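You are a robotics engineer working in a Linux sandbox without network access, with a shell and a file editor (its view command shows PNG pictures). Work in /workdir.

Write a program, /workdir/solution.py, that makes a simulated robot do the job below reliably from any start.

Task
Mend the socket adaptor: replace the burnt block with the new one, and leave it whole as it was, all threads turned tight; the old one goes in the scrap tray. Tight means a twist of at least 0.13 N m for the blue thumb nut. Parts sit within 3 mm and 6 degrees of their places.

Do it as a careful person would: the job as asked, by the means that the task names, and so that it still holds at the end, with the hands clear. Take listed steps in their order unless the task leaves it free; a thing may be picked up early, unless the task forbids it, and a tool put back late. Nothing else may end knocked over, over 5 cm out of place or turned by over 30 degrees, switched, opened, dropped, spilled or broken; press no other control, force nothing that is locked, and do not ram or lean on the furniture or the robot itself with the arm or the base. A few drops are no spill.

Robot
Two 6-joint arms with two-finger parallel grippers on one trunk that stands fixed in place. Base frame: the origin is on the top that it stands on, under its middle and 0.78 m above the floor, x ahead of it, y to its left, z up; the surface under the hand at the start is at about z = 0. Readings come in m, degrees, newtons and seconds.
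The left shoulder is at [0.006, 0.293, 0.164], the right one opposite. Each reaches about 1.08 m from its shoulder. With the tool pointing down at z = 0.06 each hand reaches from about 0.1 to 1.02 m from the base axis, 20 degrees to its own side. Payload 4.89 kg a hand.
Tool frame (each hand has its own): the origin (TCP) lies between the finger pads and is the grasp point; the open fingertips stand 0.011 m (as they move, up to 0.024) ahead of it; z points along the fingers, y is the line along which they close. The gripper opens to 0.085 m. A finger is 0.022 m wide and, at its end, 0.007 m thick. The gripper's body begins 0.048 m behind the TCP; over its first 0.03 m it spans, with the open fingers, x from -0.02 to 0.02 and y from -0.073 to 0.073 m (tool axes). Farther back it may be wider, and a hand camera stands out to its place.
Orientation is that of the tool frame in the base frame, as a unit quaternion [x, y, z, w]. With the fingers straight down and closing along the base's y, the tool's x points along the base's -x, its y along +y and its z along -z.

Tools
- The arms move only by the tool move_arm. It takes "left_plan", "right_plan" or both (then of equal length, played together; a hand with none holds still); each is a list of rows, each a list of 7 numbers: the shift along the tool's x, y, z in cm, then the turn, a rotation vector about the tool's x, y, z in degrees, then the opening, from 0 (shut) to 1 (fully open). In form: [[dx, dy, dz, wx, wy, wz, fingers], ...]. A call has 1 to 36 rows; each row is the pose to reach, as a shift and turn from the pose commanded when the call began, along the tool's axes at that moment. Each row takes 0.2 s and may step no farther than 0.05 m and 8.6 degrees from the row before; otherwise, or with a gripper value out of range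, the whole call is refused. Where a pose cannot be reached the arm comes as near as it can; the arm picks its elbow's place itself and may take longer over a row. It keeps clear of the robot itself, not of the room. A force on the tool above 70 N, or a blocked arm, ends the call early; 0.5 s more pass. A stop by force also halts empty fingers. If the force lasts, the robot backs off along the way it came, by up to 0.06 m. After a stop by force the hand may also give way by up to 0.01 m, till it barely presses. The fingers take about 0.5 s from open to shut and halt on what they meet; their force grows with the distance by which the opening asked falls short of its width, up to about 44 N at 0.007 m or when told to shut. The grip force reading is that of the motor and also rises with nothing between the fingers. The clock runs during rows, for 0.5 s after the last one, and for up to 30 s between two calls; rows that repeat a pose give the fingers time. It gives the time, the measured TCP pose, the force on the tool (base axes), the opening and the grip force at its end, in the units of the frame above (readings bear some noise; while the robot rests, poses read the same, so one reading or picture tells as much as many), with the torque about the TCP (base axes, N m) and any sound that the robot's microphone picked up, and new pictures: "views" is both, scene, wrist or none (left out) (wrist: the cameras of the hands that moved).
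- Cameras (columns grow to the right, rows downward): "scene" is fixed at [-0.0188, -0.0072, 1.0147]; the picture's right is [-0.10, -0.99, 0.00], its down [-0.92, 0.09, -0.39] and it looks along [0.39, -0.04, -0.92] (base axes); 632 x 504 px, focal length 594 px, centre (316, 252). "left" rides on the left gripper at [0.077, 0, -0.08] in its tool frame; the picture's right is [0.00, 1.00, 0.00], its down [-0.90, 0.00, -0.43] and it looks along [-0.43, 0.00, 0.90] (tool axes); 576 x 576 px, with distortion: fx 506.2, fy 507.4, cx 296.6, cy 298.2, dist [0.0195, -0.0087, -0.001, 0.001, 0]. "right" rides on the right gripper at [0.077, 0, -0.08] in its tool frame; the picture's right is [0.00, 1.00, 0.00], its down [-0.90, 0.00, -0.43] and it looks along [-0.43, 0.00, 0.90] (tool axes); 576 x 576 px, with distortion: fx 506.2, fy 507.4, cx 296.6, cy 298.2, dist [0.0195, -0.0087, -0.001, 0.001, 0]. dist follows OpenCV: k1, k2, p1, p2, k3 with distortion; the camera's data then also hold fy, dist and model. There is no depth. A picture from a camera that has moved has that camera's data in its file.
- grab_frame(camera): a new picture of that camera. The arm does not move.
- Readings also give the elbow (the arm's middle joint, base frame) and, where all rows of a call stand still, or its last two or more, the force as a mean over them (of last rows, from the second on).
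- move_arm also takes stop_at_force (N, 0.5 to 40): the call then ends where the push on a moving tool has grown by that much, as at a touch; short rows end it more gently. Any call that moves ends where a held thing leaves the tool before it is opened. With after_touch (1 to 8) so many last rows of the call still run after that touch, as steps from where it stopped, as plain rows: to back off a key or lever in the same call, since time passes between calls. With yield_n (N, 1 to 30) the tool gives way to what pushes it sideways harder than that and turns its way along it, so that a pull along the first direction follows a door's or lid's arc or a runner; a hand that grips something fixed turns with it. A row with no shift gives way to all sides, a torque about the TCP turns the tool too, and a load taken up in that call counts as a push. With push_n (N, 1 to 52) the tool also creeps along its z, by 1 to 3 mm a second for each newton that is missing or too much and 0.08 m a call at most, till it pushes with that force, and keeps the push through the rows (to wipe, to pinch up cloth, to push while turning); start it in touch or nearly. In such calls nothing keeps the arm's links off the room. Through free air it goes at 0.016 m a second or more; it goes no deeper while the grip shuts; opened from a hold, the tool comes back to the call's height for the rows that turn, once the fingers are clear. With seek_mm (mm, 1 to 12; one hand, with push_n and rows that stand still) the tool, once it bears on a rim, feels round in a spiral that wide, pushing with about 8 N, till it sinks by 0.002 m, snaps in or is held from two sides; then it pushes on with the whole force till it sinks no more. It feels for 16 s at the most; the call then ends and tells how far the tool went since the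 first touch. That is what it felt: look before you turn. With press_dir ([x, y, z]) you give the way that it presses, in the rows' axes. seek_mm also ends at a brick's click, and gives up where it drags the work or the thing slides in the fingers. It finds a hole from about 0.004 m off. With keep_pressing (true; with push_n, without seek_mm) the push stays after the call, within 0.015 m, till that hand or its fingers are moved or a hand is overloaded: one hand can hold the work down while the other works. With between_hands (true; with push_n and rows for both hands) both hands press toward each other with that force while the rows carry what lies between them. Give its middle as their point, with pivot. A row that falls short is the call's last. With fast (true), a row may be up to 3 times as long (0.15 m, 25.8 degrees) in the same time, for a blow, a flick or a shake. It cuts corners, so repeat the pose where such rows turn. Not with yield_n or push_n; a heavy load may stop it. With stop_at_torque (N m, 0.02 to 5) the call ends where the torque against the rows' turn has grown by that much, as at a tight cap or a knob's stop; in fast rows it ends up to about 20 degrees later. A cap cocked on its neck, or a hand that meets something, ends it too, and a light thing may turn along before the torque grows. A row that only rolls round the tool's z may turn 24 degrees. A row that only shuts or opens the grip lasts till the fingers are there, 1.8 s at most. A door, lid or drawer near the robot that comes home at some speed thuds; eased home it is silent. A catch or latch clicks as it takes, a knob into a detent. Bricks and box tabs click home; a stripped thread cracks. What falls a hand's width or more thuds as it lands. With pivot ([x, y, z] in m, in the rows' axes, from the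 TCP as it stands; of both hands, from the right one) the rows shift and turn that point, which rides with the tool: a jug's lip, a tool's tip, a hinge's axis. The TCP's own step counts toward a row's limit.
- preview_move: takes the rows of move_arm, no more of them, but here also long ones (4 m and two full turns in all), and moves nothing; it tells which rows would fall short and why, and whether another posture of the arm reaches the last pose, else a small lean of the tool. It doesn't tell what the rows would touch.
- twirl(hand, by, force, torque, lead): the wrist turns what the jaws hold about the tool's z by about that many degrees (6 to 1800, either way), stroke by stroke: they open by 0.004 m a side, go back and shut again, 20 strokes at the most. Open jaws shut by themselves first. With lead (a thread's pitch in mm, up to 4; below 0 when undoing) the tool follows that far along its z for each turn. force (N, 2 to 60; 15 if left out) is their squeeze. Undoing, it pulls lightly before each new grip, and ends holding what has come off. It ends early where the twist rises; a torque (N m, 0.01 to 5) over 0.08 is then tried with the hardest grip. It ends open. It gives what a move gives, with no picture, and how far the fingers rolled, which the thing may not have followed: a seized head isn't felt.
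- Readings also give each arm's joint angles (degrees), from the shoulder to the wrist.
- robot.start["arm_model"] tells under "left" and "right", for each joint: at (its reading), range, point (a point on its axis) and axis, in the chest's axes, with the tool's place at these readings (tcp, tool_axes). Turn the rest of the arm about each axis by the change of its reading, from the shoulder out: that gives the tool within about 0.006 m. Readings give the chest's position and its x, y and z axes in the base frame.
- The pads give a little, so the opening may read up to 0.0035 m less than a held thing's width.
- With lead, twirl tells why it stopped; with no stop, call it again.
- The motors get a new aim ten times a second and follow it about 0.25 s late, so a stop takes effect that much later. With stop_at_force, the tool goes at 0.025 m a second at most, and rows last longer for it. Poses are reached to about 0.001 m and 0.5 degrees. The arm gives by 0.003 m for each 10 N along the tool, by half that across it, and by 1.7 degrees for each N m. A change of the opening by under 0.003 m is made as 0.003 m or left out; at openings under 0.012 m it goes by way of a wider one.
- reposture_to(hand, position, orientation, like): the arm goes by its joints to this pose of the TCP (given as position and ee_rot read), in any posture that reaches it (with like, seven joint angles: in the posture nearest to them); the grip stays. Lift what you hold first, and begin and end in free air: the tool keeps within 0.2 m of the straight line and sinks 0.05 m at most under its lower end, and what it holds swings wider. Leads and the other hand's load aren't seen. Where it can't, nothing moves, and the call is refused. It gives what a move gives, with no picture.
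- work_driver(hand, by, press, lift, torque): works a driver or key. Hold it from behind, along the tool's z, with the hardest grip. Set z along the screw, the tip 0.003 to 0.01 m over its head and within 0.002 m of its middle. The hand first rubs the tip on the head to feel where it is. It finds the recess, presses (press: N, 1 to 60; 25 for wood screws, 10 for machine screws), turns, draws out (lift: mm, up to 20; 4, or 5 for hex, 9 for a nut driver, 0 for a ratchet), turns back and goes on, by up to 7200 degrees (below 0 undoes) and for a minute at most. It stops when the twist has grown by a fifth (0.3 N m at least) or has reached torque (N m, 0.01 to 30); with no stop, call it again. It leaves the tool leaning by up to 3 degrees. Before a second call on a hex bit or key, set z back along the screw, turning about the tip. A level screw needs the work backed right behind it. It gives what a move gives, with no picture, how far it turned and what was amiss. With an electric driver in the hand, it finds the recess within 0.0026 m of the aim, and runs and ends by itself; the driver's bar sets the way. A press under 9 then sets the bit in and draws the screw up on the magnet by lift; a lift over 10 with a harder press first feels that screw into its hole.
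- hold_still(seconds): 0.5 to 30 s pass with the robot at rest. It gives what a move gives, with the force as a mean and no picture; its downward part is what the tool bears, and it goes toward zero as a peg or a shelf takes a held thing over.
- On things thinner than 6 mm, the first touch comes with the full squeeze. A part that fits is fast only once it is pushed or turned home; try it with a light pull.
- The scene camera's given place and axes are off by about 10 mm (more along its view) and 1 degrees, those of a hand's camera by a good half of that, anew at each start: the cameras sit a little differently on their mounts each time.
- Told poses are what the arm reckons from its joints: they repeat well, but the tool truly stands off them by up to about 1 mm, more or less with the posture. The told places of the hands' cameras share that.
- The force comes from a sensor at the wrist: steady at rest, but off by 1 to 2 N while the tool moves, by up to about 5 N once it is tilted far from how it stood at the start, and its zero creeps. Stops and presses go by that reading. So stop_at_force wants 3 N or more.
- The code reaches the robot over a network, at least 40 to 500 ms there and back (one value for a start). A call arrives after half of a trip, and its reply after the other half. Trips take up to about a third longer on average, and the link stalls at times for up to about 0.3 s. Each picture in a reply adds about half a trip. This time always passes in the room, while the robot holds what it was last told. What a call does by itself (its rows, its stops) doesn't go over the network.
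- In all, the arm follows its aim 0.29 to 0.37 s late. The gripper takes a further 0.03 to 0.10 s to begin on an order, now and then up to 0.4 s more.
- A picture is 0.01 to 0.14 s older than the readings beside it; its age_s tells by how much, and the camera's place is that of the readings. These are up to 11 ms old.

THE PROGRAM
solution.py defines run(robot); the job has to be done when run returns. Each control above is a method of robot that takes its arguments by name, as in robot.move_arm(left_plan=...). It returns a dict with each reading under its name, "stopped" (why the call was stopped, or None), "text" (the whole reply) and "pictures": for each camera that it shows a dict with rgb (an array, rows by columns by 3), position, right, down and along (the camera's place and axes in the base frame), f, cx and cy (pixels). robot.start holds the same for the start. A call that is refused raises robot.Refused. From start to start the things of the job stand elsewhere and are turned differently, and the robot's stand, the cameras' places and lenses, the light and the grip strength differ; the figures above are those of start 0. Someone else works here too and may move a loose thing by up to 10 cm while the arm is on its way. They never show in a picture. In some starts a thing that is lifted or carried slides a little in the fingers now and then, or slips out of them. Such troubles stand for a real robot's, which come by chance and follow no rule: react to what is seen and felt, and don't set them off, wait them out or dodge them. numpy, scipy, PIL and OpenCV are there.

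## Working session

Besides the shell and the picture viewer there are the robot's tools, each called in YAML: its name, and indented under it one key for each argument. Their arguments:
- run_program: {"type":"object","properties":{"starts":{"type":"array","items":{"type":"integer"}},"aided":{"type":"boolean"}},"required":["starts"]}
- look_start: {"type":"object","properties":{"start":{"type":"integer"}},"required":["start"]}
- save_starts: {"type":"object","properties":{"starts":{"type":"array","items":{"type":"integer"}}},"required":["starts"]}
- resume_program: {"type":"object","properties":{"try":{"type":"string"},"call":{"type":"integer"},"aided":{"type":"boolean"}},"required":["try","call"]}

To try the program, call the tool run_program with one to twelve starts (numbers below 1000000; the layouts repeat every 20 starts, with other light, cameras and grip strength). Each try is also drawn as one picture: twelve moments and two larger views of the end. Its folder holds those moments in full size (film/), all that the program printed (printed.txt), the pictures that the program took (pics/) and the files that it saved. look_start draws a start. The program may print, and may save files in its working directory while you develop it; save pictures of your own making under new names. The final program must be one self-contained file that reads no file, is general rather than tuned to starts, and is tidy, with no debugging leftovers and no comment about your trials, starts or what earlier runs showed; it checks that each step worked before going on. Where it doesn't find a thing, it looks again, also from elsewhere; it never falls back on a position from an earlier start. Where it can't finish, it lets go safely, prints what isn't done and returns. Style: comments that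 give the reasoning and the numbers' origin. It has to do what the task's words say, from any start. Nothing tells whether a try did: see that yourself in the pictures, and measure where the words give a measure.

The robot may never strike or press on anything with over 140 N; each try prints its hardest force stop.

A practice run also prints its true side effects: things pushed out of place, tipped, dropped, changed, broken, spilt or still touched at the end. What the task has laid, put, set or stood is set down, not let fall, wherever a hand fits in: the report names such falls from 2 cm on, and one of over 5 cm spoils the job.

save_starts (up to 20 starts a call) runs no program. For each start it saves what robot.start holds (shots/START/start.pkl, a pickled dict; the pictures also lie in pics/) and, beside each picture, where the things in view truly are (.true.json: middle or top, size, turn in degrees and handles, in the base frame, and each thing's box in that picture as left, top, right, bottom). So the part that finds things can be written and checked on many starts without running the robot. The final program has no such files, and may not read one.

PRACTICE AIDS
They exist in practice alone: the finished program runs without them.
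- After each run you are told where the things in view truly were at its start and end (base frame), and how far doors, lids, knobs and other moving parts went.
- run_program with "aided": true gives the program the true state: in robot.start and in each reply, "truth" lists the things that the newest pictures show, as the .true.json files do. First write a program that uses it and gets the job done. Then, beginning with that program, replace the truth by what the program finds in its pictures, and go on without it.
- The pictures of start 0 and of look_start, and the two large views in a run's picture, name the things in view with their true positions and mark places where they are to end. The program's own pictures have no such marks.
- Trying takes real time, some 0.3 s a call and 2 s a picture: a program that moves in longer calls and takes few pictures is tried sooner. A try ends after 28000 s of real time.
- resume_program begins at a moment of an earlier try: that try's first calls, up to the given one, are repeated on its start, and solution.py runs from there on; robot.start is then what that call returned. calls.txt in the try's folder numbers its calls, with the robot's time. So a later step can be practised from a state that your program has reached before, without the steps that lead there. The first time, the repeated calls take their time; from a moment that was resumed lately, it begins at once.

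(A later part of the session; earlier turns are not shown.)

run_program:
  starts: [127,133]
  aided: true

```text
start 127: the program ran to its end; ended at 815 s after 501 calls; force stops 0; side effects: none; picture: runs/023_start127/film.png
truly, at the start (base frame, m): new block middle [0.315, -0.145, 0.02], turned -90.0 degrees; socket adaptor cover middle [0.335, 0.04, 0.079], turned -90.0 degrees; blue thumb nut middle [0.335, 0.096, 0.102], turned -90.0 degrees; blue thumb nut middle [0.335, -0.016, 0.102], turned -90.0 degrees; scrap tray top [0.42, -0.145, 0.013], turned -90.0 degrees; spray head middle [0.624, -0.415, 0.111], turned 152.0 degrees; spray trigger middle [0.657, -0.433, 0.162], turned to -0.0 degrees (shut 0.0, open 20.0); heat dial middle [0.674, -0.214, 0.101], turned to 0.0 degrees (shut 0.0, open 270.0); red iron middle [0.692, -0.171, 0.129], turned 150.0 degrees; leaflet middle [0.63, 0.15, 0.133], turned -90.0 degrees; purple spray bottle middle [0.621, -0.414, 0.081], turned 152.0 degrees; scrap tray middle [0.42, -0.145, 0.023], turned -90.0 degrees; socket adaptor base middle [0.335, 0.04, 0.06], turned -90.0 degrees
truly, at the end (base frame, m): new block middle [0.315, -0.145, 0.02], turned -90.0 degrees; red guard plate middle [0.335, 0.039, 0.079], turned -89.0 degrees; socket adaptor cover middle [0.465, 0.041, 0.026], turned 90.0 degrees; blue thumb nut middle [0.216, -0.111, 0.015], turned 37.0 degrees; blue thumb nut middle [0.216, 0.019, 0.015], turned 25.0 degrees; burnt block middle [0.335, 0.039, 0.064], turned -89.0 degrees; scrap tray top [0.42, -0.145, 0.013], turned -90.0 degrees; socket adaptor base middle [0.335, 0.039, 0.06], turned -90.0 degrees; leaflet middle [0.63, 0.15, 0.133], turned -90.0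 degrees; socket repair board middle [0.345, -0.02, 0.028], turned -90.0 degrees; scrap tray middle [0.42, -0.145, 0.023], turned -90.0 degrees; heat dial middle [0.674, -0.214, 0.101], turned to 0.0 degrees (shut 0.0, open 270.0); red iron middle [0.692, -0.171, 0.129], turned 150.0 degrees; iron cord middle [0.855, 0.067, 0.079]
truly, parts that move: spray trigger turns from 0 (shut) to 20 (open) degrees: -0 at the start, -0 to -0 on the way, -0 at the end; heat dial turns from 0 (shut) to 270 (open) degrees: 0 at the start, 0 to 0 on the way, 0 at the end
well off [-0.4 -1.4  0. ]
recovered NUT [335, 96, 102] t0; [216, 19, 15] t0; call 100
  turn FAKE -> COVER_END call 187
  turn COVER_END -> COVER call 211
  turn COVER_BACK -> COVER_END call 223
  turn COVER_END -> COVER call 235
recovered COVER [465, 40, 26] t0; call 249
  turn FAKE -> COVER_END call 261
  turn FAKE -> COVER_SIDE call 285
  turn COVER_SIDE -> COVER_END call 297
  turn COVER_END -> COVER call 321
  turn COVER_BACK -> COVER_END call 333
  turn COVER_END -> COVER call 345
recovered COVER [465, 41, 26] t0; call 359
calls 360 clock 815.2 wall 1703 began 03:49:33

start 133: the program ran to its end; ended at 723 s after 608 calls; force stops 0; side effects: none; picture: runs/023_start133/film.png
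truly, at the start (base frame, m): new block middle [0.315, -0.045, 0.02], turned -90.0 degrees; socket adaptor cover middle [0.335, 0.14, 0.079], turned -90.0 degrees; blue thumb nut middle [0.335, 0.196, 0.102], turned -90.0 degrees; blue thumb nut middle [0.335, 0.084, 0.102], turned -90.0 degrees; scrap tray top [0.42, -0.045, 0.013], turned -90.0 degrees; heat dial middle [0.674, -0.113, 0.101], turned to 0.0 degrees (shut 0.0, open 270.0); red iron middle [0.692, -0.071, 0.129], turned 150.0 degrees; spray head middle [0.624, -0.315, 0.111], turned 152.0 degrees; leaflet middle [0.63, 0.25, 0.133], turned -90.0 degrees; spray trigger middle [0.657, -0.333, 0.162], turned to -0.0 degrees (shut 0.0, open 20.0); scrap tray middle [0.42, -0.045, 0.023], turned -90.0 degrees; purple spray bottle middle [0.621, -0.313, 0.081], turned 152.0 degrees; iron plug middle [0.935, 0.342, 0.085], turned -81.0 degrees; socket adaptor base middle [0.335, 0.14, 0.06], turned -90.0 degrees; socket repair board middle [0.345, 0.08, 0.028], turned -90.0 degrees; hanging socket middle [0.915, 0.345, 0.044], turned -81.0 degrees
truly, at the end (base frame, m): new block middle [0.315, -0.045, 0.02], turned -90.0 degrees; red guard plate middle [0.335, 0.14, 0.079], turned -89.0 degrees; socket adaptor cover middle [0.465, 0.15, 0.026], turned -90.0 degrees; blue thumb nut middle [0.226, -0.05, 0.015], turned 4.0 degrees; blue thumb nut middle [0.215, 0.04, 0.015], turned 25.0 degrees; burnt block middle [0.335, 0.14, 0.064], turned -89.0 degrees; scrap tray top [0.42, -0.045, 0.013], turned -90.0 degrees; socket adaptor base middle [0.335, 0.14, 0.06], turned -90.0 degrees; leaflet middle [0.63, 0.25, 0.133], turned -90.0 degrees; socket repair board middle [0.345, 0.08, 0.028], turned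 -90.0 degrees; scrap tray middle [0.42, -0.045, 0.023], turned -90.0 degrees; heat dial middle [0.674, -0.113, 0.101], turned to 0.0 degrees (shut 0.0, open 270.0); red iron middle [0.692, -0.071, 0.129], turned 150.0 degrees; iron cord middle [0.855, 0.168, 0.079]
truly, parts that move: heat dial turns from 0 (shut) to 270 (open) degrees: 0 at the start, 0 to 0 on the way, 0 at the end; spray trigger turns from 0 (shut) to 20 (open) degrees: -0 at the start, -0 to -0 on the way, -0 at the end
well off [ 1.7 -1.3  0. ]
recovered NUT [335, 196, 102] t0; [215, 40, 15] t0; call 108
TROUBLE cover Trouble('there is no free place for the cover') call 215
  turn FAKE -> COVER_END call 230
  turn FAKE -> COVER_SIDE call 254
  turn COVER_SIDE -> COVER_END call 266
  turn COVER_END -> COVER call 290
  turn COVER_BACK -> COVER_END call 302
  turn COVER_END -> COVER call 314
recovered COVER [465, 150, 26] t0; call 328
calls 329 clock 723.4 wall 1591 began 03:49:33
```

```bash
cd /workdir && f=runs/023_start133/log.txt; sed -n '/^176 /,/^218 /p' $f | grep '>> plan_turn\|>> free_place\|!!\|??\|turn_over\|lean_in\|>> locate\|STOP' | sed 's/Mz.*STOP/STOP/' | cut -c1-190 | uniq -c | awk 'NR<=14{print} END{print NR}'; sed -n '/^176 /,/^218 /p' $f | grep '??' | sed 's/[0-9.]\+/N/g' | sort | uniq -c | sort -rn | head -5
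```

```text
      1    >> plan_turn <FAKE [465.9, 139.7, 42.4] y89.8 t0.0> -> Quarter [455.2, 76.7, 36.1] y-90.0 t55.0 [455.2, 149.9, 139.9] y-90.0 t35.0  
      1    >> free_place <FAKE [465.9, 139.7, 42.4] y89.8 t0.0> -> [455.2, 139.8, 42.4] y90.0 t0.0  (2.6s)
      1 182 361s [796] move 27 {'stop_at_force': 3.0} [455.1, 138.8, 41.2] y90.2 t0.2 w58.1 F [0.4, -0.3, 0.2] STOP row 26 touch 
      1    >> locate <FAKE [455.1, 139.0, 42.6] y89.9 t0.0> -> None  
      1    ?? preview right hand would fall short: row 2, 3, 4 (row 2: joint 6 at its end (1 is at the shoulder); short by 0.008 m and 55.0 degrees; another posture of the 
      1    >> plan_turn <FAKE [455.1, 139.0, 42.6] y89.9 t0.0> -> None  
      1    >> plan_turn <FAKE [455.1, 139.4, 42.4] y89.9 t0.0> -> Quarter [455.2, 76.7, 36.1] y-90.0 t55.0 [455.2, 149.9, 139.9] y-90.0 t35.0  
      1    >> free_place <FAKE [455.1, 139.4, 42.4] y89.9 t0.0> -> [455.2, 139.8, 42.4] y90.0 t0.0  (2.4s)
      1 194 387s [860] move 27 {'stop_at_force': 3.0} [455.2, 140.5, 41.7] y89.8 t0.3 w58.1 F [-0.1, 0.0, 0.3] STOP row 26 touch 
      1    >> locate <FAKE [455.2, 139.9, 42.3] y89.9 t0.0> -> None  
      1    ?? preview right hand would fall short: row 3, 4 (row 3: joint 6 at its end (1 is at the shoulder); short by 0.013 m and 46.0 degrees; another posture of the arm
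      1    >> plan_turn <FAKE [455.2, 139.9, 42.3] y89.9 t0.0> -> None  
      1    >> plan_turn <FAKE [455.2, 140.1, 42.5] y89.9 t0.0> -> Quarter [455.2, 76.7, 36.1] y-90.0 t55.0 [455.2, 149.9, 139.9] y-90.0 t35.0  
      1    >> free_place <FAKE [455.2, 140.1, 42.5] y89.9 t0.0> -> [455.2, 139.8, 42.4] y90.0 t0.0  (2.5s)
231
    114    ?? preview right hand would fall short: row N, N, N (row N: joint N at its end (N is at the shoulder); short by N m and N degrees; another posture of the 
     33    ?? preview right hand would fall short: row N, N (row N: joint N at its end (N is at the shoulder); short by N m and N degrees; another posture of the arm
     12    ?? preview right hand would fall short: row N (row N: joint N at its end (N is at the shoulder); short by N m and N degrees; another posture of the arm re
     10    ?? preview right hand would fall short: row N, N (row N: the arm would meet the robot's body; short by N m and N degrees; another posture of the arm reach
     10    ?? preview right hand would fall short: row N (row N: the arm would meet the robot's body; short by N m and N degrees; another posture of the arm reaches t
```

```bash
cd /workdir && ls && wc -l src/* && cat build.sh && cat src/a_head.py src/b_parts.py
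```

```text
__pycache__
build.sh
dev
pics
runs
shots
solution.py
src
start0
   81 src/a_head.py
  176 src/b_parts.py
  193 src/c_vision.py
   59 src/d_hand.py
  130 src/e_arm.py
  855 src/f_job.py
   70 src/z_debug.py
 1564 total
#!/bin/bash
cd /workdir
cat src/[a-y]_*.py > solution.py
[ "$1" = final ] || cat src/z_debug.py >> solution.py
python3 -m py_compile solution.py && wc -l solution.py
"""Mend the socket adaptor with the right arm.

The leaflet gives the order of the parts: base, block, red guard plate, cover, two thumb nuts.
"""
from collections import namedtuple
from contextlib import suppress
from functools import partial
from itertools import chain, product

import cv2
import numpy as np
from scipy.optimize import least_squares
from scipy.spatial.transform import Rotation

MM = 0.001
UP = np.array([0.0, 0.0, 1.0])


class Trouble(Exception):
    """A step could not be done, even after trying again."""


# ---------------------------------------------------------------------------------------------
# Poses
# ---------------------------------------------------------------------------------------------

def turn(degrees, axis=UP):
    """Rotation matrix for a turn about an axis."""
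    return Rotation.from_rotvec(np.radians(degrees) * np.asarray(axis, float)).as_matrix()


def wrap(degrees, period=360.0):
    """The angle brought into -period/2 .. period/2."""
    return (degrees + period / 2) % period - period / 2


def ring(radius, count):
    """Level offsets: none at all, then count of them evenly round a circle."""
    return [np.zeros(3)] + [turn(360 * k / count) @ [radius, 0, 0] for k in range(count)]


class Pose:
    """A frame: its axes (the columns of R) and its origin t."""

    def __init__(self, R, t):
        self.R, self.t = np.asarray(R, float), np.asarray(t, float)

    def __matmul__(self, other):
        return Pose(self.R @ other.R, self.at(other.t))

    def at(self, points):
        return np.asarray(points, float) @ self.R.T + self.t

    def inverse(self):
        return Pose(self.R.T, -self.t @ self.R)

    def shifted(self, by):
        return Pose(self.R, self.t + by)

    def nudged(self, step):
        """Shifted by step[:3] and turned by the rotation vector step[3:], in its own axes."""
        return self @ Pose(Rotation.from_rotvec(step[3:]).as_matrix(), step[:3])

    @property
    def yaw(self):
        return np.degrees(np.arctan2(-self.R[0, 1], self.R[1, 1]))

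    @property
    def tilt(self):
        return np.degrees(np.arccos(min(1.0, abs(self.R[2, 2]))))


def flat(x, y, z, yaw=0.0):
    """The pose of something that lies level."""
    return Pose(turn(yaw), [x, y, z])


def down(point, yaw):
    """The tool pointing down; at yaw 0 the fingers close along y and the camera is at -x."""
    return Pose(turn(yaw) @ np.diag([-1.0, 1.0, -1.0]), point)


# ---------------------------------------------------------------------------------------------
# The parts. Each is known by the edges of its top face; its frame lies in the middle of that
# face, with x along its length. All sizes are the parts' own, in mm.
# ---------------------------------------------------------------------------------------------

def arc(x, y, radius, z=0.0, start=0.0, sweep=2 * np.pi, step=1.0):
    """Rows of (point, tangent) along an arc, one every step mm."""
    count = max(2, int(round(radius * sweep / step)))
    a = start + sweep * (np.arange(count) + 0.5) / count
    return np.column_stack([x + radius * np.cos(a), y + radius * np.sin(a), z + 0 * a,
                            -np.sin(a), np.cos(a), 0 * a])


def line(a, b, step=2.0):
    """Rows of (point, tangent) along a straight edge."""
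    a, b = np.array(a, float), np.array(b, float)
    length = np.linalg.norm(b - a)
    count = max(1, int(round(length / step)))
    share = (np.arange(count)[:, None] + 0.5) / count
    return np.hstack([a + share * (b - a), np.tile((b - a) / length, (count, 1))])


def outline(length, width, corner, z=0.0):
    """Rows of (point, tangent) round a rectangle with rounded corners."""
    a, b = length / 2 - corner, width / 2 - corner
    rows = []
    for s in (1, -1):
        rows += [line((-a, s * width / 2, z), (a, s * width / 2, z)),
                 line((s * length / 2, -b, z), (s * length / 2, b, z))]
    for k, (sx, sy) in enumerate(((1, 1), (-1, 1), (-1, -1), (1, -1))):
        rows.append(arc(sx * a, sy * b, corner, z, k * np.pi / 2, np.pi / 2, step=2.0))
    return np.vstack(rows)


def holes(places, radius, z=0.0, step=1.0):
    """Round edges on the part's middle line, in pairs about its centre."""
    return np.vstack([arc(s * x, 0, radius, z, step=step) for x in places for s in (1, -1)])


def flank(length):
    """The edges of a wall of the cover that faces up. It is 33 mm high and curves down at both ends."""
    a = length / 2 - 6
    path = [(s * (a + 6 * np.sin(t)), 6 * np.cos(t) - 6) for s in (-1, 1) for t in np.radians([0, 30, 60])[::s]]
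    return ([line((x0, y, z0), (x1, y, z1)) for (x0, z0), (x1, z1) in zip(path, path[1:]) for y in (16.5, -16.5)]
            + [line((x, -16.5, z), (x, 16.5, z)) for x, z in (path[0], path[-1])])


def ramp(value, low, high):
    return np.clip((value - low) / (high - low), 0.0, 1.0)


def excess(rgb, channel):
    """How far one colour stands out over the others; the 60 keeps dark grain from counting."""
    others = np.delete(rgb, channel, axis=-1)
    rival = others[..., 0] if channel == 2 else others.max(-1)
    return (rgb[..., channel] - rival) / (rgb.sum(-1) + 60.0)


# How much a pixel looks like each part, 0 to 1. The ramps run from the most that the wooden board
# or the dark table gives to the least that the part gives under glare.
def is_blue(rgb):
    return ramp(excess(rgb, 2), 0.08, 0.16)


def is_red(rgb):
    return ramp(excess(rgb, 0), 0.12, 0.22)


def is_green(rgb):
    return ramp(excess(rgb, 1), 0.01, 0.06)


def is_pale(rgb):
    return ramp(rgb.min(-1) / (rgb.max(-1) + 1.0), 0.55, 0.70) * ramp(rgb.max(-1), 100.0, 135.0)


def is_charred(rgb):
    return ramp(-rgb.max(-1), -130.0, -95.0) * (1.0 - is_green(rgb)) * (1.0 - is_blue(rgb))


def is_wood(rgb):
    total = rgb.sum(-1) + 60.0
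    return ramp((rgb[..., 0] - rgb[..., 2]) / total, 0.08, 0.14) * ramp((rgb[..., 1] - rgb[..., 2]) / total, 0.03, 0.06)


class Shape:
    """What a part looks like from above.

    depth: how far down its sides the fingertips go. least, slack: the share of its edges that has to
    be seen, and how far off they may be. turned: if it has fallen over, what a quarter turn brings up.
    """

    def __init__(self, name, size, colour, edges, depth=0.0, least=0.6, slack=0.0, turned=None):
        rows = np.vstack(edges)
        self.name, self.colour, self.depth, self.turned = name, colour, depth * MM, turned
        self.least, self.slack = least, slack * MM
        self.length, self.width, self.height = np.array(size) * MM
        self.round = size[0] == size[1]
        self.points, self.tangents = rows[:, :3] * MM, rows[:, 3:]
        self.box = np.array([[-0.5, -0.5, -1], [0.5, 0.5, 0]]) * size * MM
        x, y = np.meshgrid(np.linspace(*self.box[:, 0], 9), np.linspace(*self.box[:, 1], 5))
        self.underside = np.column_stack([x.ravel(), y.ravel(), np.full(x.size, -self.height)])

    def face(self, x, y):
        """Which of these points of the top plane belong to the face."""
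        if self.round:
            return np.hypot(x, y) < self.width / 2
        return (abs(x) < self.length / 2) & (abs(y) < self.width / 2)

    def seen_from(self, eye):
        """The points and tangents of the edges that show from a point in the shape's frame."""
        return self.points, self.tangents


class Barrel(Shape):
    """A round part on its side, with its axis along y. Its given edges are those of the end in view."""

    def seen_from(self, eye):
        radius, half = self.height / 2 / MM, self.width / 2 / MM
        sight = eye + self.height / 2 * UP
        toward = np.arctan2(sight[2], sight[0])
        # Drawn standing up: the two flanks and the visible half of the far end's bevelled rim.
        rows = [line((x, y, -1), (x, y, 1 - 2 * half), step=0.7)
                for x, y in np.outer((radius, -radius), (-np.sin(toward), np.cos(toward)))]
        rows = np.vstack(rows + [arc(0, 0, radius - 0.3, 0.3 - 2 * half, toward - np.pi / 2, np.pi)])
        lay = np.array([[1, 0, 0], [0, 0, 1], [0, np.copysign(1, sight[1]), 0]])
        points = (np.vstack([self.points, rows[:, :3] * MM]) + half * MM * UP) @ lay - radius * MM * UP
        tangents = np.vstack([self.tangents, rows[:, 3:]]) @ lay
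        # Moved along the line of sight into the top plane, the edges look the same.
        points, tangents = (v - np.outer(v[:, 2], sight / sight[2]) for v in (points, tangents))
        return points, tangents / np.linalg.norm(tangents, axis=1, keepdims=True)


PINS = (12.5, 31.5)     # where the plugs' pins go through cover, plate and block
COVER_EDGES = [outline(135, 58, 6), holes([22], 18.5, step=2.0), holes(PINS, 2.5, z=-10)]
# A bevelled edge shows in the middle of its bevel, 0.3 mm under the face.
BLOCK_EDGES = [outline(73.8, 21.8, 2, z=-0.3), holes([22], 3.2, z=-0.25)]
CONTACTS = [holes(PINS, 2.4, z=0.1, step=1.3), holes(PINS, 4.55, z=0.1, step=2.5)]

SHUT = Shape('adaptor', (135, 58, 33), is_pale, COVER_EDGES)
COVER = Shape('cover', (135, 58, 33), is_pale, COVER_EDGES + [holes([56], 3.2)], depth=20)
PLATE = Shape('guard plate', (98, 32, 8), is_red, [outline(98, 32, 3), holes(PINS + (43,), 2.7)], depth=6.8)
NEW = Shape('new block', (74, 22, 22), is_pale, BLOCK_EDGES + CONTACTS, depth=14)
BURNT = Shape('burnt block', (74, 22, 22), is_charred, BLOCK_EDGES, depth=14)
NUT = Shape('thumb nut', (19, 19, 12), is_blue, [arc(0, 0, 8.8), arc(0, 0, 2.7, step=0.6)], depth=9.8, least=0.5, slack=0.8)
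BASE = Shape('base', (135, 58, 13), None, [outline(135, 58, 6), outline(129, 52, 0.1)])
# A stud's chamfered tip and its two flanks, as seen from the side that x points to.
STUD_TIP = Shape('stud', (5, 5, 11), None, [arc(0, 0, 1.5, step=0.5), arc(0, 0, 2.5, -1, np.pi / 2, np.pi, 0.5)]
                 + [line((0, y, -1.5), (0, y, -9.5), step=0.8) for y in (2.5, -2.5)])
# The tray's rim is rounded and the board's edges are long and partly hidden, so fewer points match.
TRAY = Shape('scrap tray', (130, 90, 28), is_green, [outline(130, 90, 10)], least=0.35)
BOARD = Shape('board', (400, 320, 9), is_wood, [outline(400, 320, 0.1)], least=0.35)

# A part that has been dropped may show another face. On a side or an end, its top looks along y.
COVER_END = Shape('cover', (58, 33, 135), is_pale, flank(58), depth=20, turned=COVER)
COVER_SIDE = Shape('cover', (135, 33, 58), is_pale, flank(135), depth=20, least=0.75, turned=COVER_END)
COVER_BACK = Shape('cover', (135, 58, 33), is_pale, [outline(135, 58, 6), outline(129, 52, 3), holes(PINS, 2.5, z=-20.7)],
                   depth=20, turned=COVER_END)
NEW_SIDE = Shape('new block', (74, 22, 22), is_pale, [outline(73.8, 21.8, 0.5, z=-0.3)], depth=14, least=0.8, turned=NEW)
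NEW_BACK = Shape('new block', (74, 22, 22), is_pale, BLOCK_EDGES, depth=14, least=0.8, turned=NEW_SIDE)
NUT_SIDE = Barrel('thumb nut', (19, 12, 19), is_blue, [arc(0, 0, 9.2, -0.3), arc(0, 0, 2.7)],
                  depth=14, least=0.55, slack=0.6, turned=NUT)
NUT_BACK = Shape('thumb nut', (19, 19, 12), is_blue, [arc(0, 0, 8.8), arc(0, 0, 3.85, step=0.6), arc(0, 0, 2.7, -1.1, step=0.6)],
                 depth=9.8, least=0.8, slack=0.8, turned=NUT_SIDE)
FALLEN = {COVER: [COVER_BACK, COVER_SIDE], NEW: [NEW_BACK, NEW_SIDE], NUT: [NUT_BACK, NUT_SIDE]}

# Heights above the rim of the base.
TOP = {NEW: 12 * MM, BURNT: 12 * MM, PLATE: 20 * MM, COVER: 33 * MM, NUT: 45 * MM}    # each part seated
STUD_TOP, CRADLE_TOP, BOARD_TOP = 44 * MM, -7 * MM, -54 * MM
STUD = 56 * MM                      # from the middle of the base to either threaded stud
CRADLE = (158 * MM, 82 * MM)        # length and width of the stand that the base lies in
SOCKET, WELL = 22 * MM, 10 * MM     # from the middle of the cover to either socket, and their depth
TRAY_FLOOR = 4 * MM                 # above what the tray stands on
PITCH, THREAD = 0.8 * MM, 5 * MM    # a nut runs 5 mm on its thread; above that the stud is plain
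```

```bash
cd /workdir && cat src/c_vision.py
```

```text
# ---------------------------------------------------------------------------------------------
# Seeing
# ---------------------------------------------------------------------------------------------

Found = namedtuple('Found', 'pose score seen pairs')


class View:
    """One picture, with its camera's place corrected by the mount's measured offset."""

    def __init__(self, picture, mount=np.zeros(6), hidden=()):
        u, _, v = np.linalg.svd(np.column_stack([picture['right'], picture['down'], picture['along']]))
        self.told = Pose(u @ v, picture['position'])
        self.camera = self.told.nudged(mount)
        self.focal = np.array([picture['f'], picture.get('fy') or picture['f']])
        self.centre = np.array([picture['cx'], picture['cy']])
        self.dist = np.zeros(5) if picture.get('dist') is None else np.array(picture['dist'], float)
        self.rgb = cv2.GaussianBlur(picture['rgb'].astype(np.float32), (0, 0), 0.8)   # against grain
        self.clear = np.zeros(self.rgb.shape[:2], np.uint8)
        self.clear[3:-3, 3:-3] = 1
        for corners in hidden:
            hull = cv2.convexHull(np.round(self.project(corners)).astype(np.int32))
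            cv2.fillConvexPoly(self.clear, hull, 0)

    def project(self, points, camera=None):
        """Pixels of points in the base frame (OpenCV's lens model)."""
        q = (camera or self.camera).inverse().at(points)
        depth = np.maximum(q[..., 2], MM)
        x, y = q[..., 0] / depth, q[..., 1] / depth
        k1, k2, p1, p2, k3 = self.dist
        r2 = np.minimum(x * x + y * y, 1.5)     # the polynomial folds back far outside the picture
        k = 1 + r2 * (k1 + r2 * (k2 + r2 * k3))
        return np.stack([x * k + 2 * p1 * x * y + p2 * (r2 + 2 * x * x),
                         y * k + p1 * (r2 + 2 * y * y) + 2 * p2 * x * y], -1) * self.focal + self.centre

    def sample(self, pixels):
        """Colours at a 2-d array of pixels, and whether each of them is in clear view."""
        u, v = np.clip(pixels, -9, 9999).astype(np.float32).transpose(2, 0, 1)
        return (cv2.remap(self.rgb, u, v, cv2.INTER_LINEAR, borderMode=cv2.BORDER_REPLICATE),
                cv2.remap(self.clear, u, v, cv2.INTER_NEAREST) > 0)

    def edges(self, points, tangents, reach):
        """For points of a model's edges: the picture's edge within reach pixels across each.

        Gives the pixel, the edge's normal, the offset along it, a weight and the visibility.
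        """
        pixel = self.project(points)
        along = self.project(points + 0.1 * MM * tangents) - pixel
        along /= np.linalg.norm(along, axis=1, keepdims=True) + 1e-9
        normal = along[:, ::-1] * [1, -1]
        steps = np.arange(-reach - 1.5, reach + 1.6, 0.5)
        across = pixel[:, None] + steps[:, None] * normal[:, None]
        before, _ = self.sample(across - along[:, None])
        middle, clear = self.sample(across)
        after, _ = self.sample(across + along[:, None])
        profile = (before + middle + after) / 3
        slope = np.linalg.norm(profile[:, 2:] - profile[:, :-2], axis=2)
        skew = np.linalg.norm(after - before, axis=2)[:, 1:-1] / 2
        steps = steps[1:-1]
        # Only a ridge of the slope that runs the model's way counts; the nearer one is preferred.
        inner = slope[:, 1:-1]
        ridge = (inner >= slope[:, :-2]) & (inner > slope[:, 2:]) & (skew[:, 1:-1] < 0.7 * inner)
        merit = ridge * np.sqrt(inner) * np.exp(-0.5 * (steps[1:-1] / reach) ** 2)
        rows, best = np.arange(len(pixel)), merit.argmax(1)
        a, b, c = (slope[rows, best + k] for k in range(3))
        offset = steps[best + 1] + 0.25 * np.clip((a - c) / np.minimum(a - 2 * b + c, -1e-6), -1, 1)
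        visible = clear[:, clear.shape[1] // 2]
        # Grain alone gives slopes of up to about 3 grey levels a pixel.
        return pixel, normal, offset, visible * ridge[rows, best] * ramp(b, 2.5, 7.0), visible


def fit(views, shape, pose, spread, reaches=(4, 3, 2, 2)):
    """Move a shape until its edges lie on those of the pictures.

    spread: how far (m, rad; in the shape's axes) the pose may be off; 0 holds that freedom fixed.
    The score is the share of its visible edge points that end within a pixel of an edge.
    """
    spread, total = np.asarray(spread, float), np.zeros(6)
    for reach in reaches:
        now, jacobian, offsets, weights, pairs, visible = pose.nudged(total), [], [], [], [], []
        for view in views:
            points, tangents = shape.seen_from(now.inverse().at(view.camera.t))
            pixel, normal, offset, weight, seen = view.edges(now.at(points), tangents @ now.R.T, reach)
            moved = [view.project(now.nudged(1e-4 * axis).at(points)) - pixel for axis in np.eye(6)]
            jacobian.append(np.einsum('kni,ni->nk', np.array(moved), normal) / 1e-4 * spread)
            offsets.append(offset), weights.append(weight), visible.append(seen)
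            pairs.append((pixel + offset[:, None] * normal, normal))
        jacobian, offsets, weights = np.vstack(jacobian), np.hstack(offsets), np.hstack(weights)
        used, step = total / np.where(spread > 0, spread, 1), np.zeros(6)
        for scale in (reach, reach / 2, reach / 3, reach / 3):      # false edges are let go by degrees
            w = weights / (1 + ((offsets - jacobian @ step) / scale) ** 2) ** 2
            step = np.linalg.solve((jacobian.T * w) @ jacobian + np.eye(6), (jacobian.T * w) @ offsets - used)
        total = total + step * spread
    slack = max(1.0, shape.slack * views[-1].focal[0] / np.linalg.norm(pose.t - views[-1].camera.t))
    good = weights * (abs(offsets - jacobian @ step) < slack)
    visible = np.hstack(visible)
    pairs = [pair + (share,) for pair, share in zip(pairs, np.split(good, len(views)))]
    return Found(pose.nudged(total), good.sum() / max(1, visible.sum()), visible.mean(), pairs)


def candidates(view, shape, plane, radius, sweep=90.0, cell=MM, count=4):
    """Likely poses of a shape's top face in a plane, within radius and sweep degrees of its frame.

    The picture is laid flat on that plane, so the face appears at its true size, and is compared
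    with the shape by the direction of its edges and by its colour.
    """
    # The turn between two templates moves the face's ends by 2.5 cells.
    ends = np.hypot(shape.length, shape.width) / 2 / cell + 5
    turns = [0.0] if shape.round else np.linspace(-sweep, sweep, int(np.radians(2 * sweep) * ends / 2.5) + 2)
    drawings = [shape.seen_from(plane.inverse().at(view.camera.t) @ turn(angle)) for angle in turns]
    half = int(max(np.hypot(*points.T[:2]).max() for points, _ in drawings) / cell) + 6
    reach = int(radius / cell) + 1
    x, y = np.meshgrid(*2 * [np.arange(-half - reach, half + reach + 1) * cell])
    rgb, clear = view.sample(view.project(plane.at(np.stack([x, y, 0 * x], -1))))
    gx, gy = (cv2.Sobel(rgb, cv2.CV_32F, *order) / 8 for order in ((1, 0), (0, 1)))
    xx, yy, xy = (gx * gx).sum(2), (gy * gy).sum(2), (gx * gy).sum(2)
    strength = xx + yy + 6.0 ** 2       # edges of under 6 grey levels a cell fade out
    picture = np.dstack([(yy - xx) / strength, -2 * xy / strength, shape.colour(rgb) if shape.colour else 0 * xx])
    picture = (picture * clear[..., None]).astype(np.float32)

    x, y = np.meshgrid(*2 * [np.arange(-half, half + 1) * cell])
    best = np.full((2 * reach + 1,) * 2, -9.0, np.float32)
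    best_turn = np.zeros_like(best)
    for angle, (points, tangents) in zip(turns, drawings):
        R, on_top = turn(angle), points[:, 2] > -MM
        column, row = np.round(points[on_top] @ R.T / cell + half).astype(int).T[:2]
        tx, ty = (tangents[on_top] @ R.T).T[:2]
        template = np.zeros(x.shape + (3,), np.float32)
        np.add.at(template, (row, column), np.column_stack([tx * tx - ty * ty, 2 * tx * ty, 0 * tx]) / len(tx))
        if shape.colour:
            inside = shape.face(R[0, 0] * x + R[1, 0] * y, R[0, 1] * x + R[1, 1] * y).astype(np.uint8)
            around = cv2.dilate(inside, np.ones((9, 9), np.uint8)) - inside
            template[..., 2] = 0.5 * inside / inside.sum() - 0.2 * around / around.sum()
        match = cv2.matchTemplate(picture, cv2.GaussianBlur(template, (0, 0), 0.6), cv2.TM_CCORR)
        best_turn[match > best] = angle
        best = np.maximum(best, match)
    poses = []
    while len(poses) < count and best.max() > 0.2:
        row, column = np.unravel_index(best.argmax(), best.shape)
        poses.append(plane @ flat((column - reach) * cell, (row - reach) * cell, 0, best_turn[row, column]))
        cv2.circle(best, (int(column), int(row)), max(3, int(0.4 * shape.width / cell)), -9.0, -1)
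    return poses


def coloured(view, shape, pose):
    """How much of the visible face has the shape's colour."""
    x, y = np.meshgrid(np.linspace(-0.45, 0.45, 21) * shape.length, np.linspace(-0.45, 0.45, 11) * shape.width)
    rgb, clear = view.sample(view.project(pose.at(np.stack([x, y, 0 * x], -1))))
    clear &= shape.face(x, y)
    return float(shape.colour(rgb)[clear].mean()) if clear.any() else 0.0


def find(view, shape, planes, radius, spread, sweep=90.0, by_colour=True):
    """Every match of a shape within radius of the planes' origins, the best first."""
    matches = []
    for plane in planes:
        # A cell is about two pixels, and fine enough for the shape's smallest features.
        cell = max(2 * np.linalg.norm(plane.t - view.camera.t) / view.focal[0], shape.length / 170)
        cell = min(cell, shape.width / 16)
        for start in candidates(view, shape, plane, radius, sweep, cell):
            if isinstance(shape, Barrel):       # its outline changes across the picture
                start = next(iter(candidates(view, shape, start, shape.length, 90.0, cell, count=1)), start)
            found = fit([view], shape, start, spread)
            if (found.score >= shape.least and found.seen >= 0.5
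                    and not (by_colour and shape.colour and coloured(view, shape, found.pose) < 0.35)):
                matches.append(found)
    return sorted(matches, key=lambda found: -found.score)


def calibrate(views, matches, height):
    """The camera's offset on its mount and the cover's pose, from views of it from all sides.

    An error of the mount turns with the wrist while the cover stays put, which tells them apart.
    """
    def residuals(x):
        points = flat(x[6], x[7], height, x[8]).at(SHUT.points)
        rows = [x[:6] / [0.006, 0.006, 0.006, 0.01, 0.01, 0.01]]    # the mount's stated tolerance
        for view, match in zip(views, matches):
            pixels, normals, weights = match.pairs[0]
            rows.append(((view.project(points, view.told.nudged(x[:6])) - pixels) * normals).sum(1) * weights)
        return np.hstack(rows)

    first = matches[0].pose
    best = least_squares(residuals, [0, 0, 0, 0, 0, 0, first.t[0], first.t[1], first.yaw], loss='soft_l1',
                         x_scale=[MM] * 3 + [0.005] * 3 + [MM, MM, 0.5])
    return best.x[:6], flat(best.x[6], best.x[7], height, best.x[8]), np.sqrt(np.mean(best.fun ** 2))


def triangulate(rays):
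    """The point nearest to several lines, each given by two of its points."""
    across = [np.eye(3) - np.outer(b - a, b - a) / ((b - a) @ (b - a)) for a, b in rays]
    return np.linalg.solve(sum(across), sum(m @ a for m, (a, _) in zip(across, rays)))
```

```bash
cd /workdir && cat src/d_hand.py src/e_arm.py
```

```text
# ---------------------------------------------------------------------------------------------
# The gripper's outline, for the pictures and for keeping clear of things
# ---------------------------------------------------------------------------------------------

FULL = 85 * MM      # the widest opening


def tip(opening):
    """How far the fingertips stand ahead of the TCP; they swing forward as they close."""
    return np.interp(opening, np.array([19, 32, 58, 76, 85]) * MM, np.array([23.7, 23, 18.6, 13.5, 11]) * MM)


def fingers(opening):
    """Boxes (two opposite corners, tool frame) round pad, finger and knuckle on either side."""
    a, end = opening / 2 / MM, tip(opening) / MM
    return [np.array([[-x, s * (a + inner), end - low], [x, s * (a + outer), end - high]]) * MM
            for s in (1, -1)
            for x, inner, outer, low, high in ((11, 0, 7.5, 0, 38), (11, 6, 16, 10, 45), (20, 2, 33, 42, 70))]


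def corners(box):
    return np.array([[box[i, 0], box[j, 1], box[k, 2]] for i in (0, 1) for j in (0, 1) for k in (0, 1)])


def hand_points(opening, flanks=False):
    """Points on the undersides of fingers, body and camera, in the tool frame.

    With flanks, also on those sides of them and of the wrist that come low when the hand leans.
    """
    knuckles = 58 + 0.18 * opening / MM     # the body spans 73 mm a side with the fingers open
    body = [[[-20, -knuckles, -48], [20, knuckles, -75]], [[-40, -74, -75], [40, 74, -99]],
            [[40, -30, -55], [108, 30, -99]]] + flanks * [[[-50, -50, -99], [50, 50, -300]]]
    points = []
    for box in fingers(opening) + list(np.array(body) * MM):
        x, y, z = np.meshgrid(*(np.linspace(a, b, int(abs(b - a) / (8 * MM)) + 2) for a, b in box.T))
        outside = (z == box[0, 2]) | (flanks & np.isin(x, box[:, 0]))
        points.append(np.column_stack([x[outside], y[outside], z[outside]]))
    return np.vstack(points)


Obstacle = namedtuple('Obstacle', 'top length width')      # a box that reaches down from its top's frame


def walls(top, length, width, thickness):
    """The four walls of an open box."""
    return ([Obstacle(top @ flat(0, s * (width - thickness) / 2, 0), length, thickness) for s in (1, -1)]
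            + [Obstacle(top @ flat(s * (length - thickness) / 2, 0, 0), thickness, width) for s in (1, -1)])


def clearance(points, obstacles):
    """The least gap between sets of points (the last axis but one) and the obstacles."""
    gap = np.ones(points.shape[:-2])
    for top, length, width in obstacles:
        q = top.inverse().at(points)
        beside = np.maximum(abs(q[..., 0]) - length / 2, abs(q[..., 1]) - width / 2)
        gap = np.minimum(gap, np.maximum(beside, q[..., 2]).min(-1))
    return gap


# ---------------------------------------------------------------------------------------------
# Moving
# ---------------------------------------------------------------------------------------------

class Slipped(Exception):
    """What the fingers held has left them."""


class Arm:
    """One arm, moved to poses in the base frame."""

    WRIST = 169.0       # the last joint is used up to here; its range is 175 degrees either way

    def __init__(self, robot, side):
        self.robot, self.side = robot, side
        self.foot = np.array(robot.start['chest position']) + robot.start['arm_model'][side]['point'][0]
        self.read(robot.start)
        self.opening = self.width
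        self.held_width = None
        # Rows count from the pose last commanded, which is not told. It is tracked in aim.
        self.aim, self.readings = self.pose, 1

    def read(self, reply):
        side = self.side
        self.pose = Pose(Rotation.from_quat(reply[side + '_ee_rot']).as_matrix(), reply[side + '_position'])
        self.force, self.moment = np.array(reply[side + '_wrist_force']), np.array(reply[side + '_moment'])
        self.width, self.wrist = reply[side + '_grip_width'], reply[side + '_joint angles'][6]
        self.stopped = reply['stopped']

    def plan(self, steps):
        """Steps of (pose, opening) in the robot's own form."""
        rows = []
        for pose, opening in steps:
            shift = self.aim.inverse() @ pose
            rows.append([*(shift.t * 100).tolist(), *Rotation.from_matrix(shift.R).as_rotvec(degrees=True).tolist(),
                         float(np.clip(opening / FULL, 0, 1))])
        return {self.side + '_plan': rows}

    def play(self, steps, free=False, **options):
        """Run steps of (pose, opening). free: the hand ends without touching anything fixed."""
        self.read(self.robot.move_arm(**self.plan(steps), **options))
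        self.aim, self.opening = steps[-1]
        if self.stopped or 'push_n' in options:
            self.aim, self.readings = self.pose, 1
        elif free:
            # The joints stick and slip by half a millimetre, so the readings are averaged.
            self.readings = min(self.readings + 1, 5)
            error = self.aim.inverse() @ self.pose
            self.aim = self.aim.nudged(np.r_[error.t, Rotation.from_matrix(error.R).as_rotvec()] / self.readings)
        if self.held_width and self.opening == 0 and self.width < self.held_width - 4 * MM:
            self.held_width = None
            raise Slipped()

    def swing(self, point):
        """The shoulder's angle with the wrist over this point; the wrist lies 0.134 m left of the arm's plane."""
        x, y, _ = point - self.foot
        return np.degrees(np.arctan2(y, x) - np.arcsin(min(1.0, 0.134 / np.hypot(x, y))))

    def wrist_joints(self, tool):
        """Where the three joints of the wrist are with the tool at this pose (lengths from the arm's model)."""
        last = tool.at([0, 0, -0.242])
        left = turn(self.swing(last)) @ [0, 1, 0]
        back = np.cross(left, tool.R[:, 2])
        middle = last + 0.1 * back / np.linalg.norm(back)
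        return np.array([middle - 0.127 * left, middle, last])

    def wrist_at(self, goal, roll):
        """The wrist's angle after rolling to goal; the shoulder's swing adds to it."""
        return self.wrist + wrap(self.swing(goal.t) - self.swing(self.aim.t)) - roll

    def roll_to(self, goal):
        """The way round to goal's yaw that keeps the wrist within its range."""
        roll = wrap(goal.yaw - self.aim.yaw)
        return min((roll, roll - np.copysign(360, roll)),
                   key=lambda way: max(abs(self.wrist_at(goal, way)), self.WRIST))

    def can_turn_to(self, goal):
        return abs(self.wrist_at(goal, self.roll_to(goal))) < self.WRIST - 4

    def can_reach(self, goal, *further):
        """Whether the arm gets there, and on, with its wrist in range and without meeting the robot itself."""
        halfway = down((self.aim.t + goal.t) / 2, self.aim.yaw + self.roll_to(goal) / 2)
        plan = self.plan([(pose, self.opening) for pose in (halfway, goal, *further)])
        return self.can_turn_to(goal) and 'fall short' not in self.robot.preview_move(**plan)['text']

    def move(self, goal, opening=None, roll=None, step=35 * MM, rate=23.0, rest=1, **options):
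        """Go straight to goal, by at most step and rate degrees of roll a row. Tells whether it was stopped."""
        opening = self.opening if opening is None else opening
        roll = self.roll_to(goal) if roll is None else roll
        start = self.aim
        lean = Rotation.from_matrix((turn(roll) @ start.R).T @ goal.R).as_rotvec()
        distance, leaning = np.linalg.norm(goal.t - start.t), np.degrees(np.linalg.norm(lean))
        if distance > 0.2 * MM * abs(roll) / rate or leaning > 1 or start.tilt > 1:
            rate = min(rate, 8.0)       # only a pure roll may exceed 8.6 degrees a row
        count = int(max(distance / step, (abs(roll) + leaning) / rate)) + 1
        steps = [(Pose(turn(roll * s) @ start.R @ Rotation.from_rotvec(lean * s).as_matrix(),
                       start.t + s * (goal.t - start.t)), opening) for s in np.arange(1, count + 1) / count]
        steps += steps[-1:] * rest
        for first in range(0, len(steps), 36):
            self.play(steps[first:first + 36], **options)
            if self.stopped:
                return True
        return False

    def go(self, goal, opening=None, **options):
        """A move through free air, which has to arrive."""
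        if self.move(goal, opening, free=True, **options):
            raise Trouble('the arm was stopped on its way: %s' % self.stopped)
        if np.linalg.norm(self.pose.t - goal.t) > 6 * MM:
            raise Trouble('the arm cannot reach %s' % np.round(goal.t, 3))

    def feel(self, goal, force=4.0):
        """Go to goal slowly and stop at a touch. Tells whether there was one."""
        return self.move(goal, step=5 * MM, rest=0, stop_at_force=force)

    def grip(self, opening):
        if opening > 0:
            self.held_width = None
        self.play([(self.aim, opening)])

    def roll(self, degrees, rise=0.0, **options):
        """Turn about the upright tool's axis, anticlockwise from above, and rise evenly."""
        goal = down(self.aim.t + rise * UP, self.aim.yaw + degrees)
        return self.move(goal, roll=degrees, rest=0, **options)

    def rest(self):
        """A reading at rest, where the force sensor is steady."""
        self.read(self.robot.hold_still(seconds=0.5))
```

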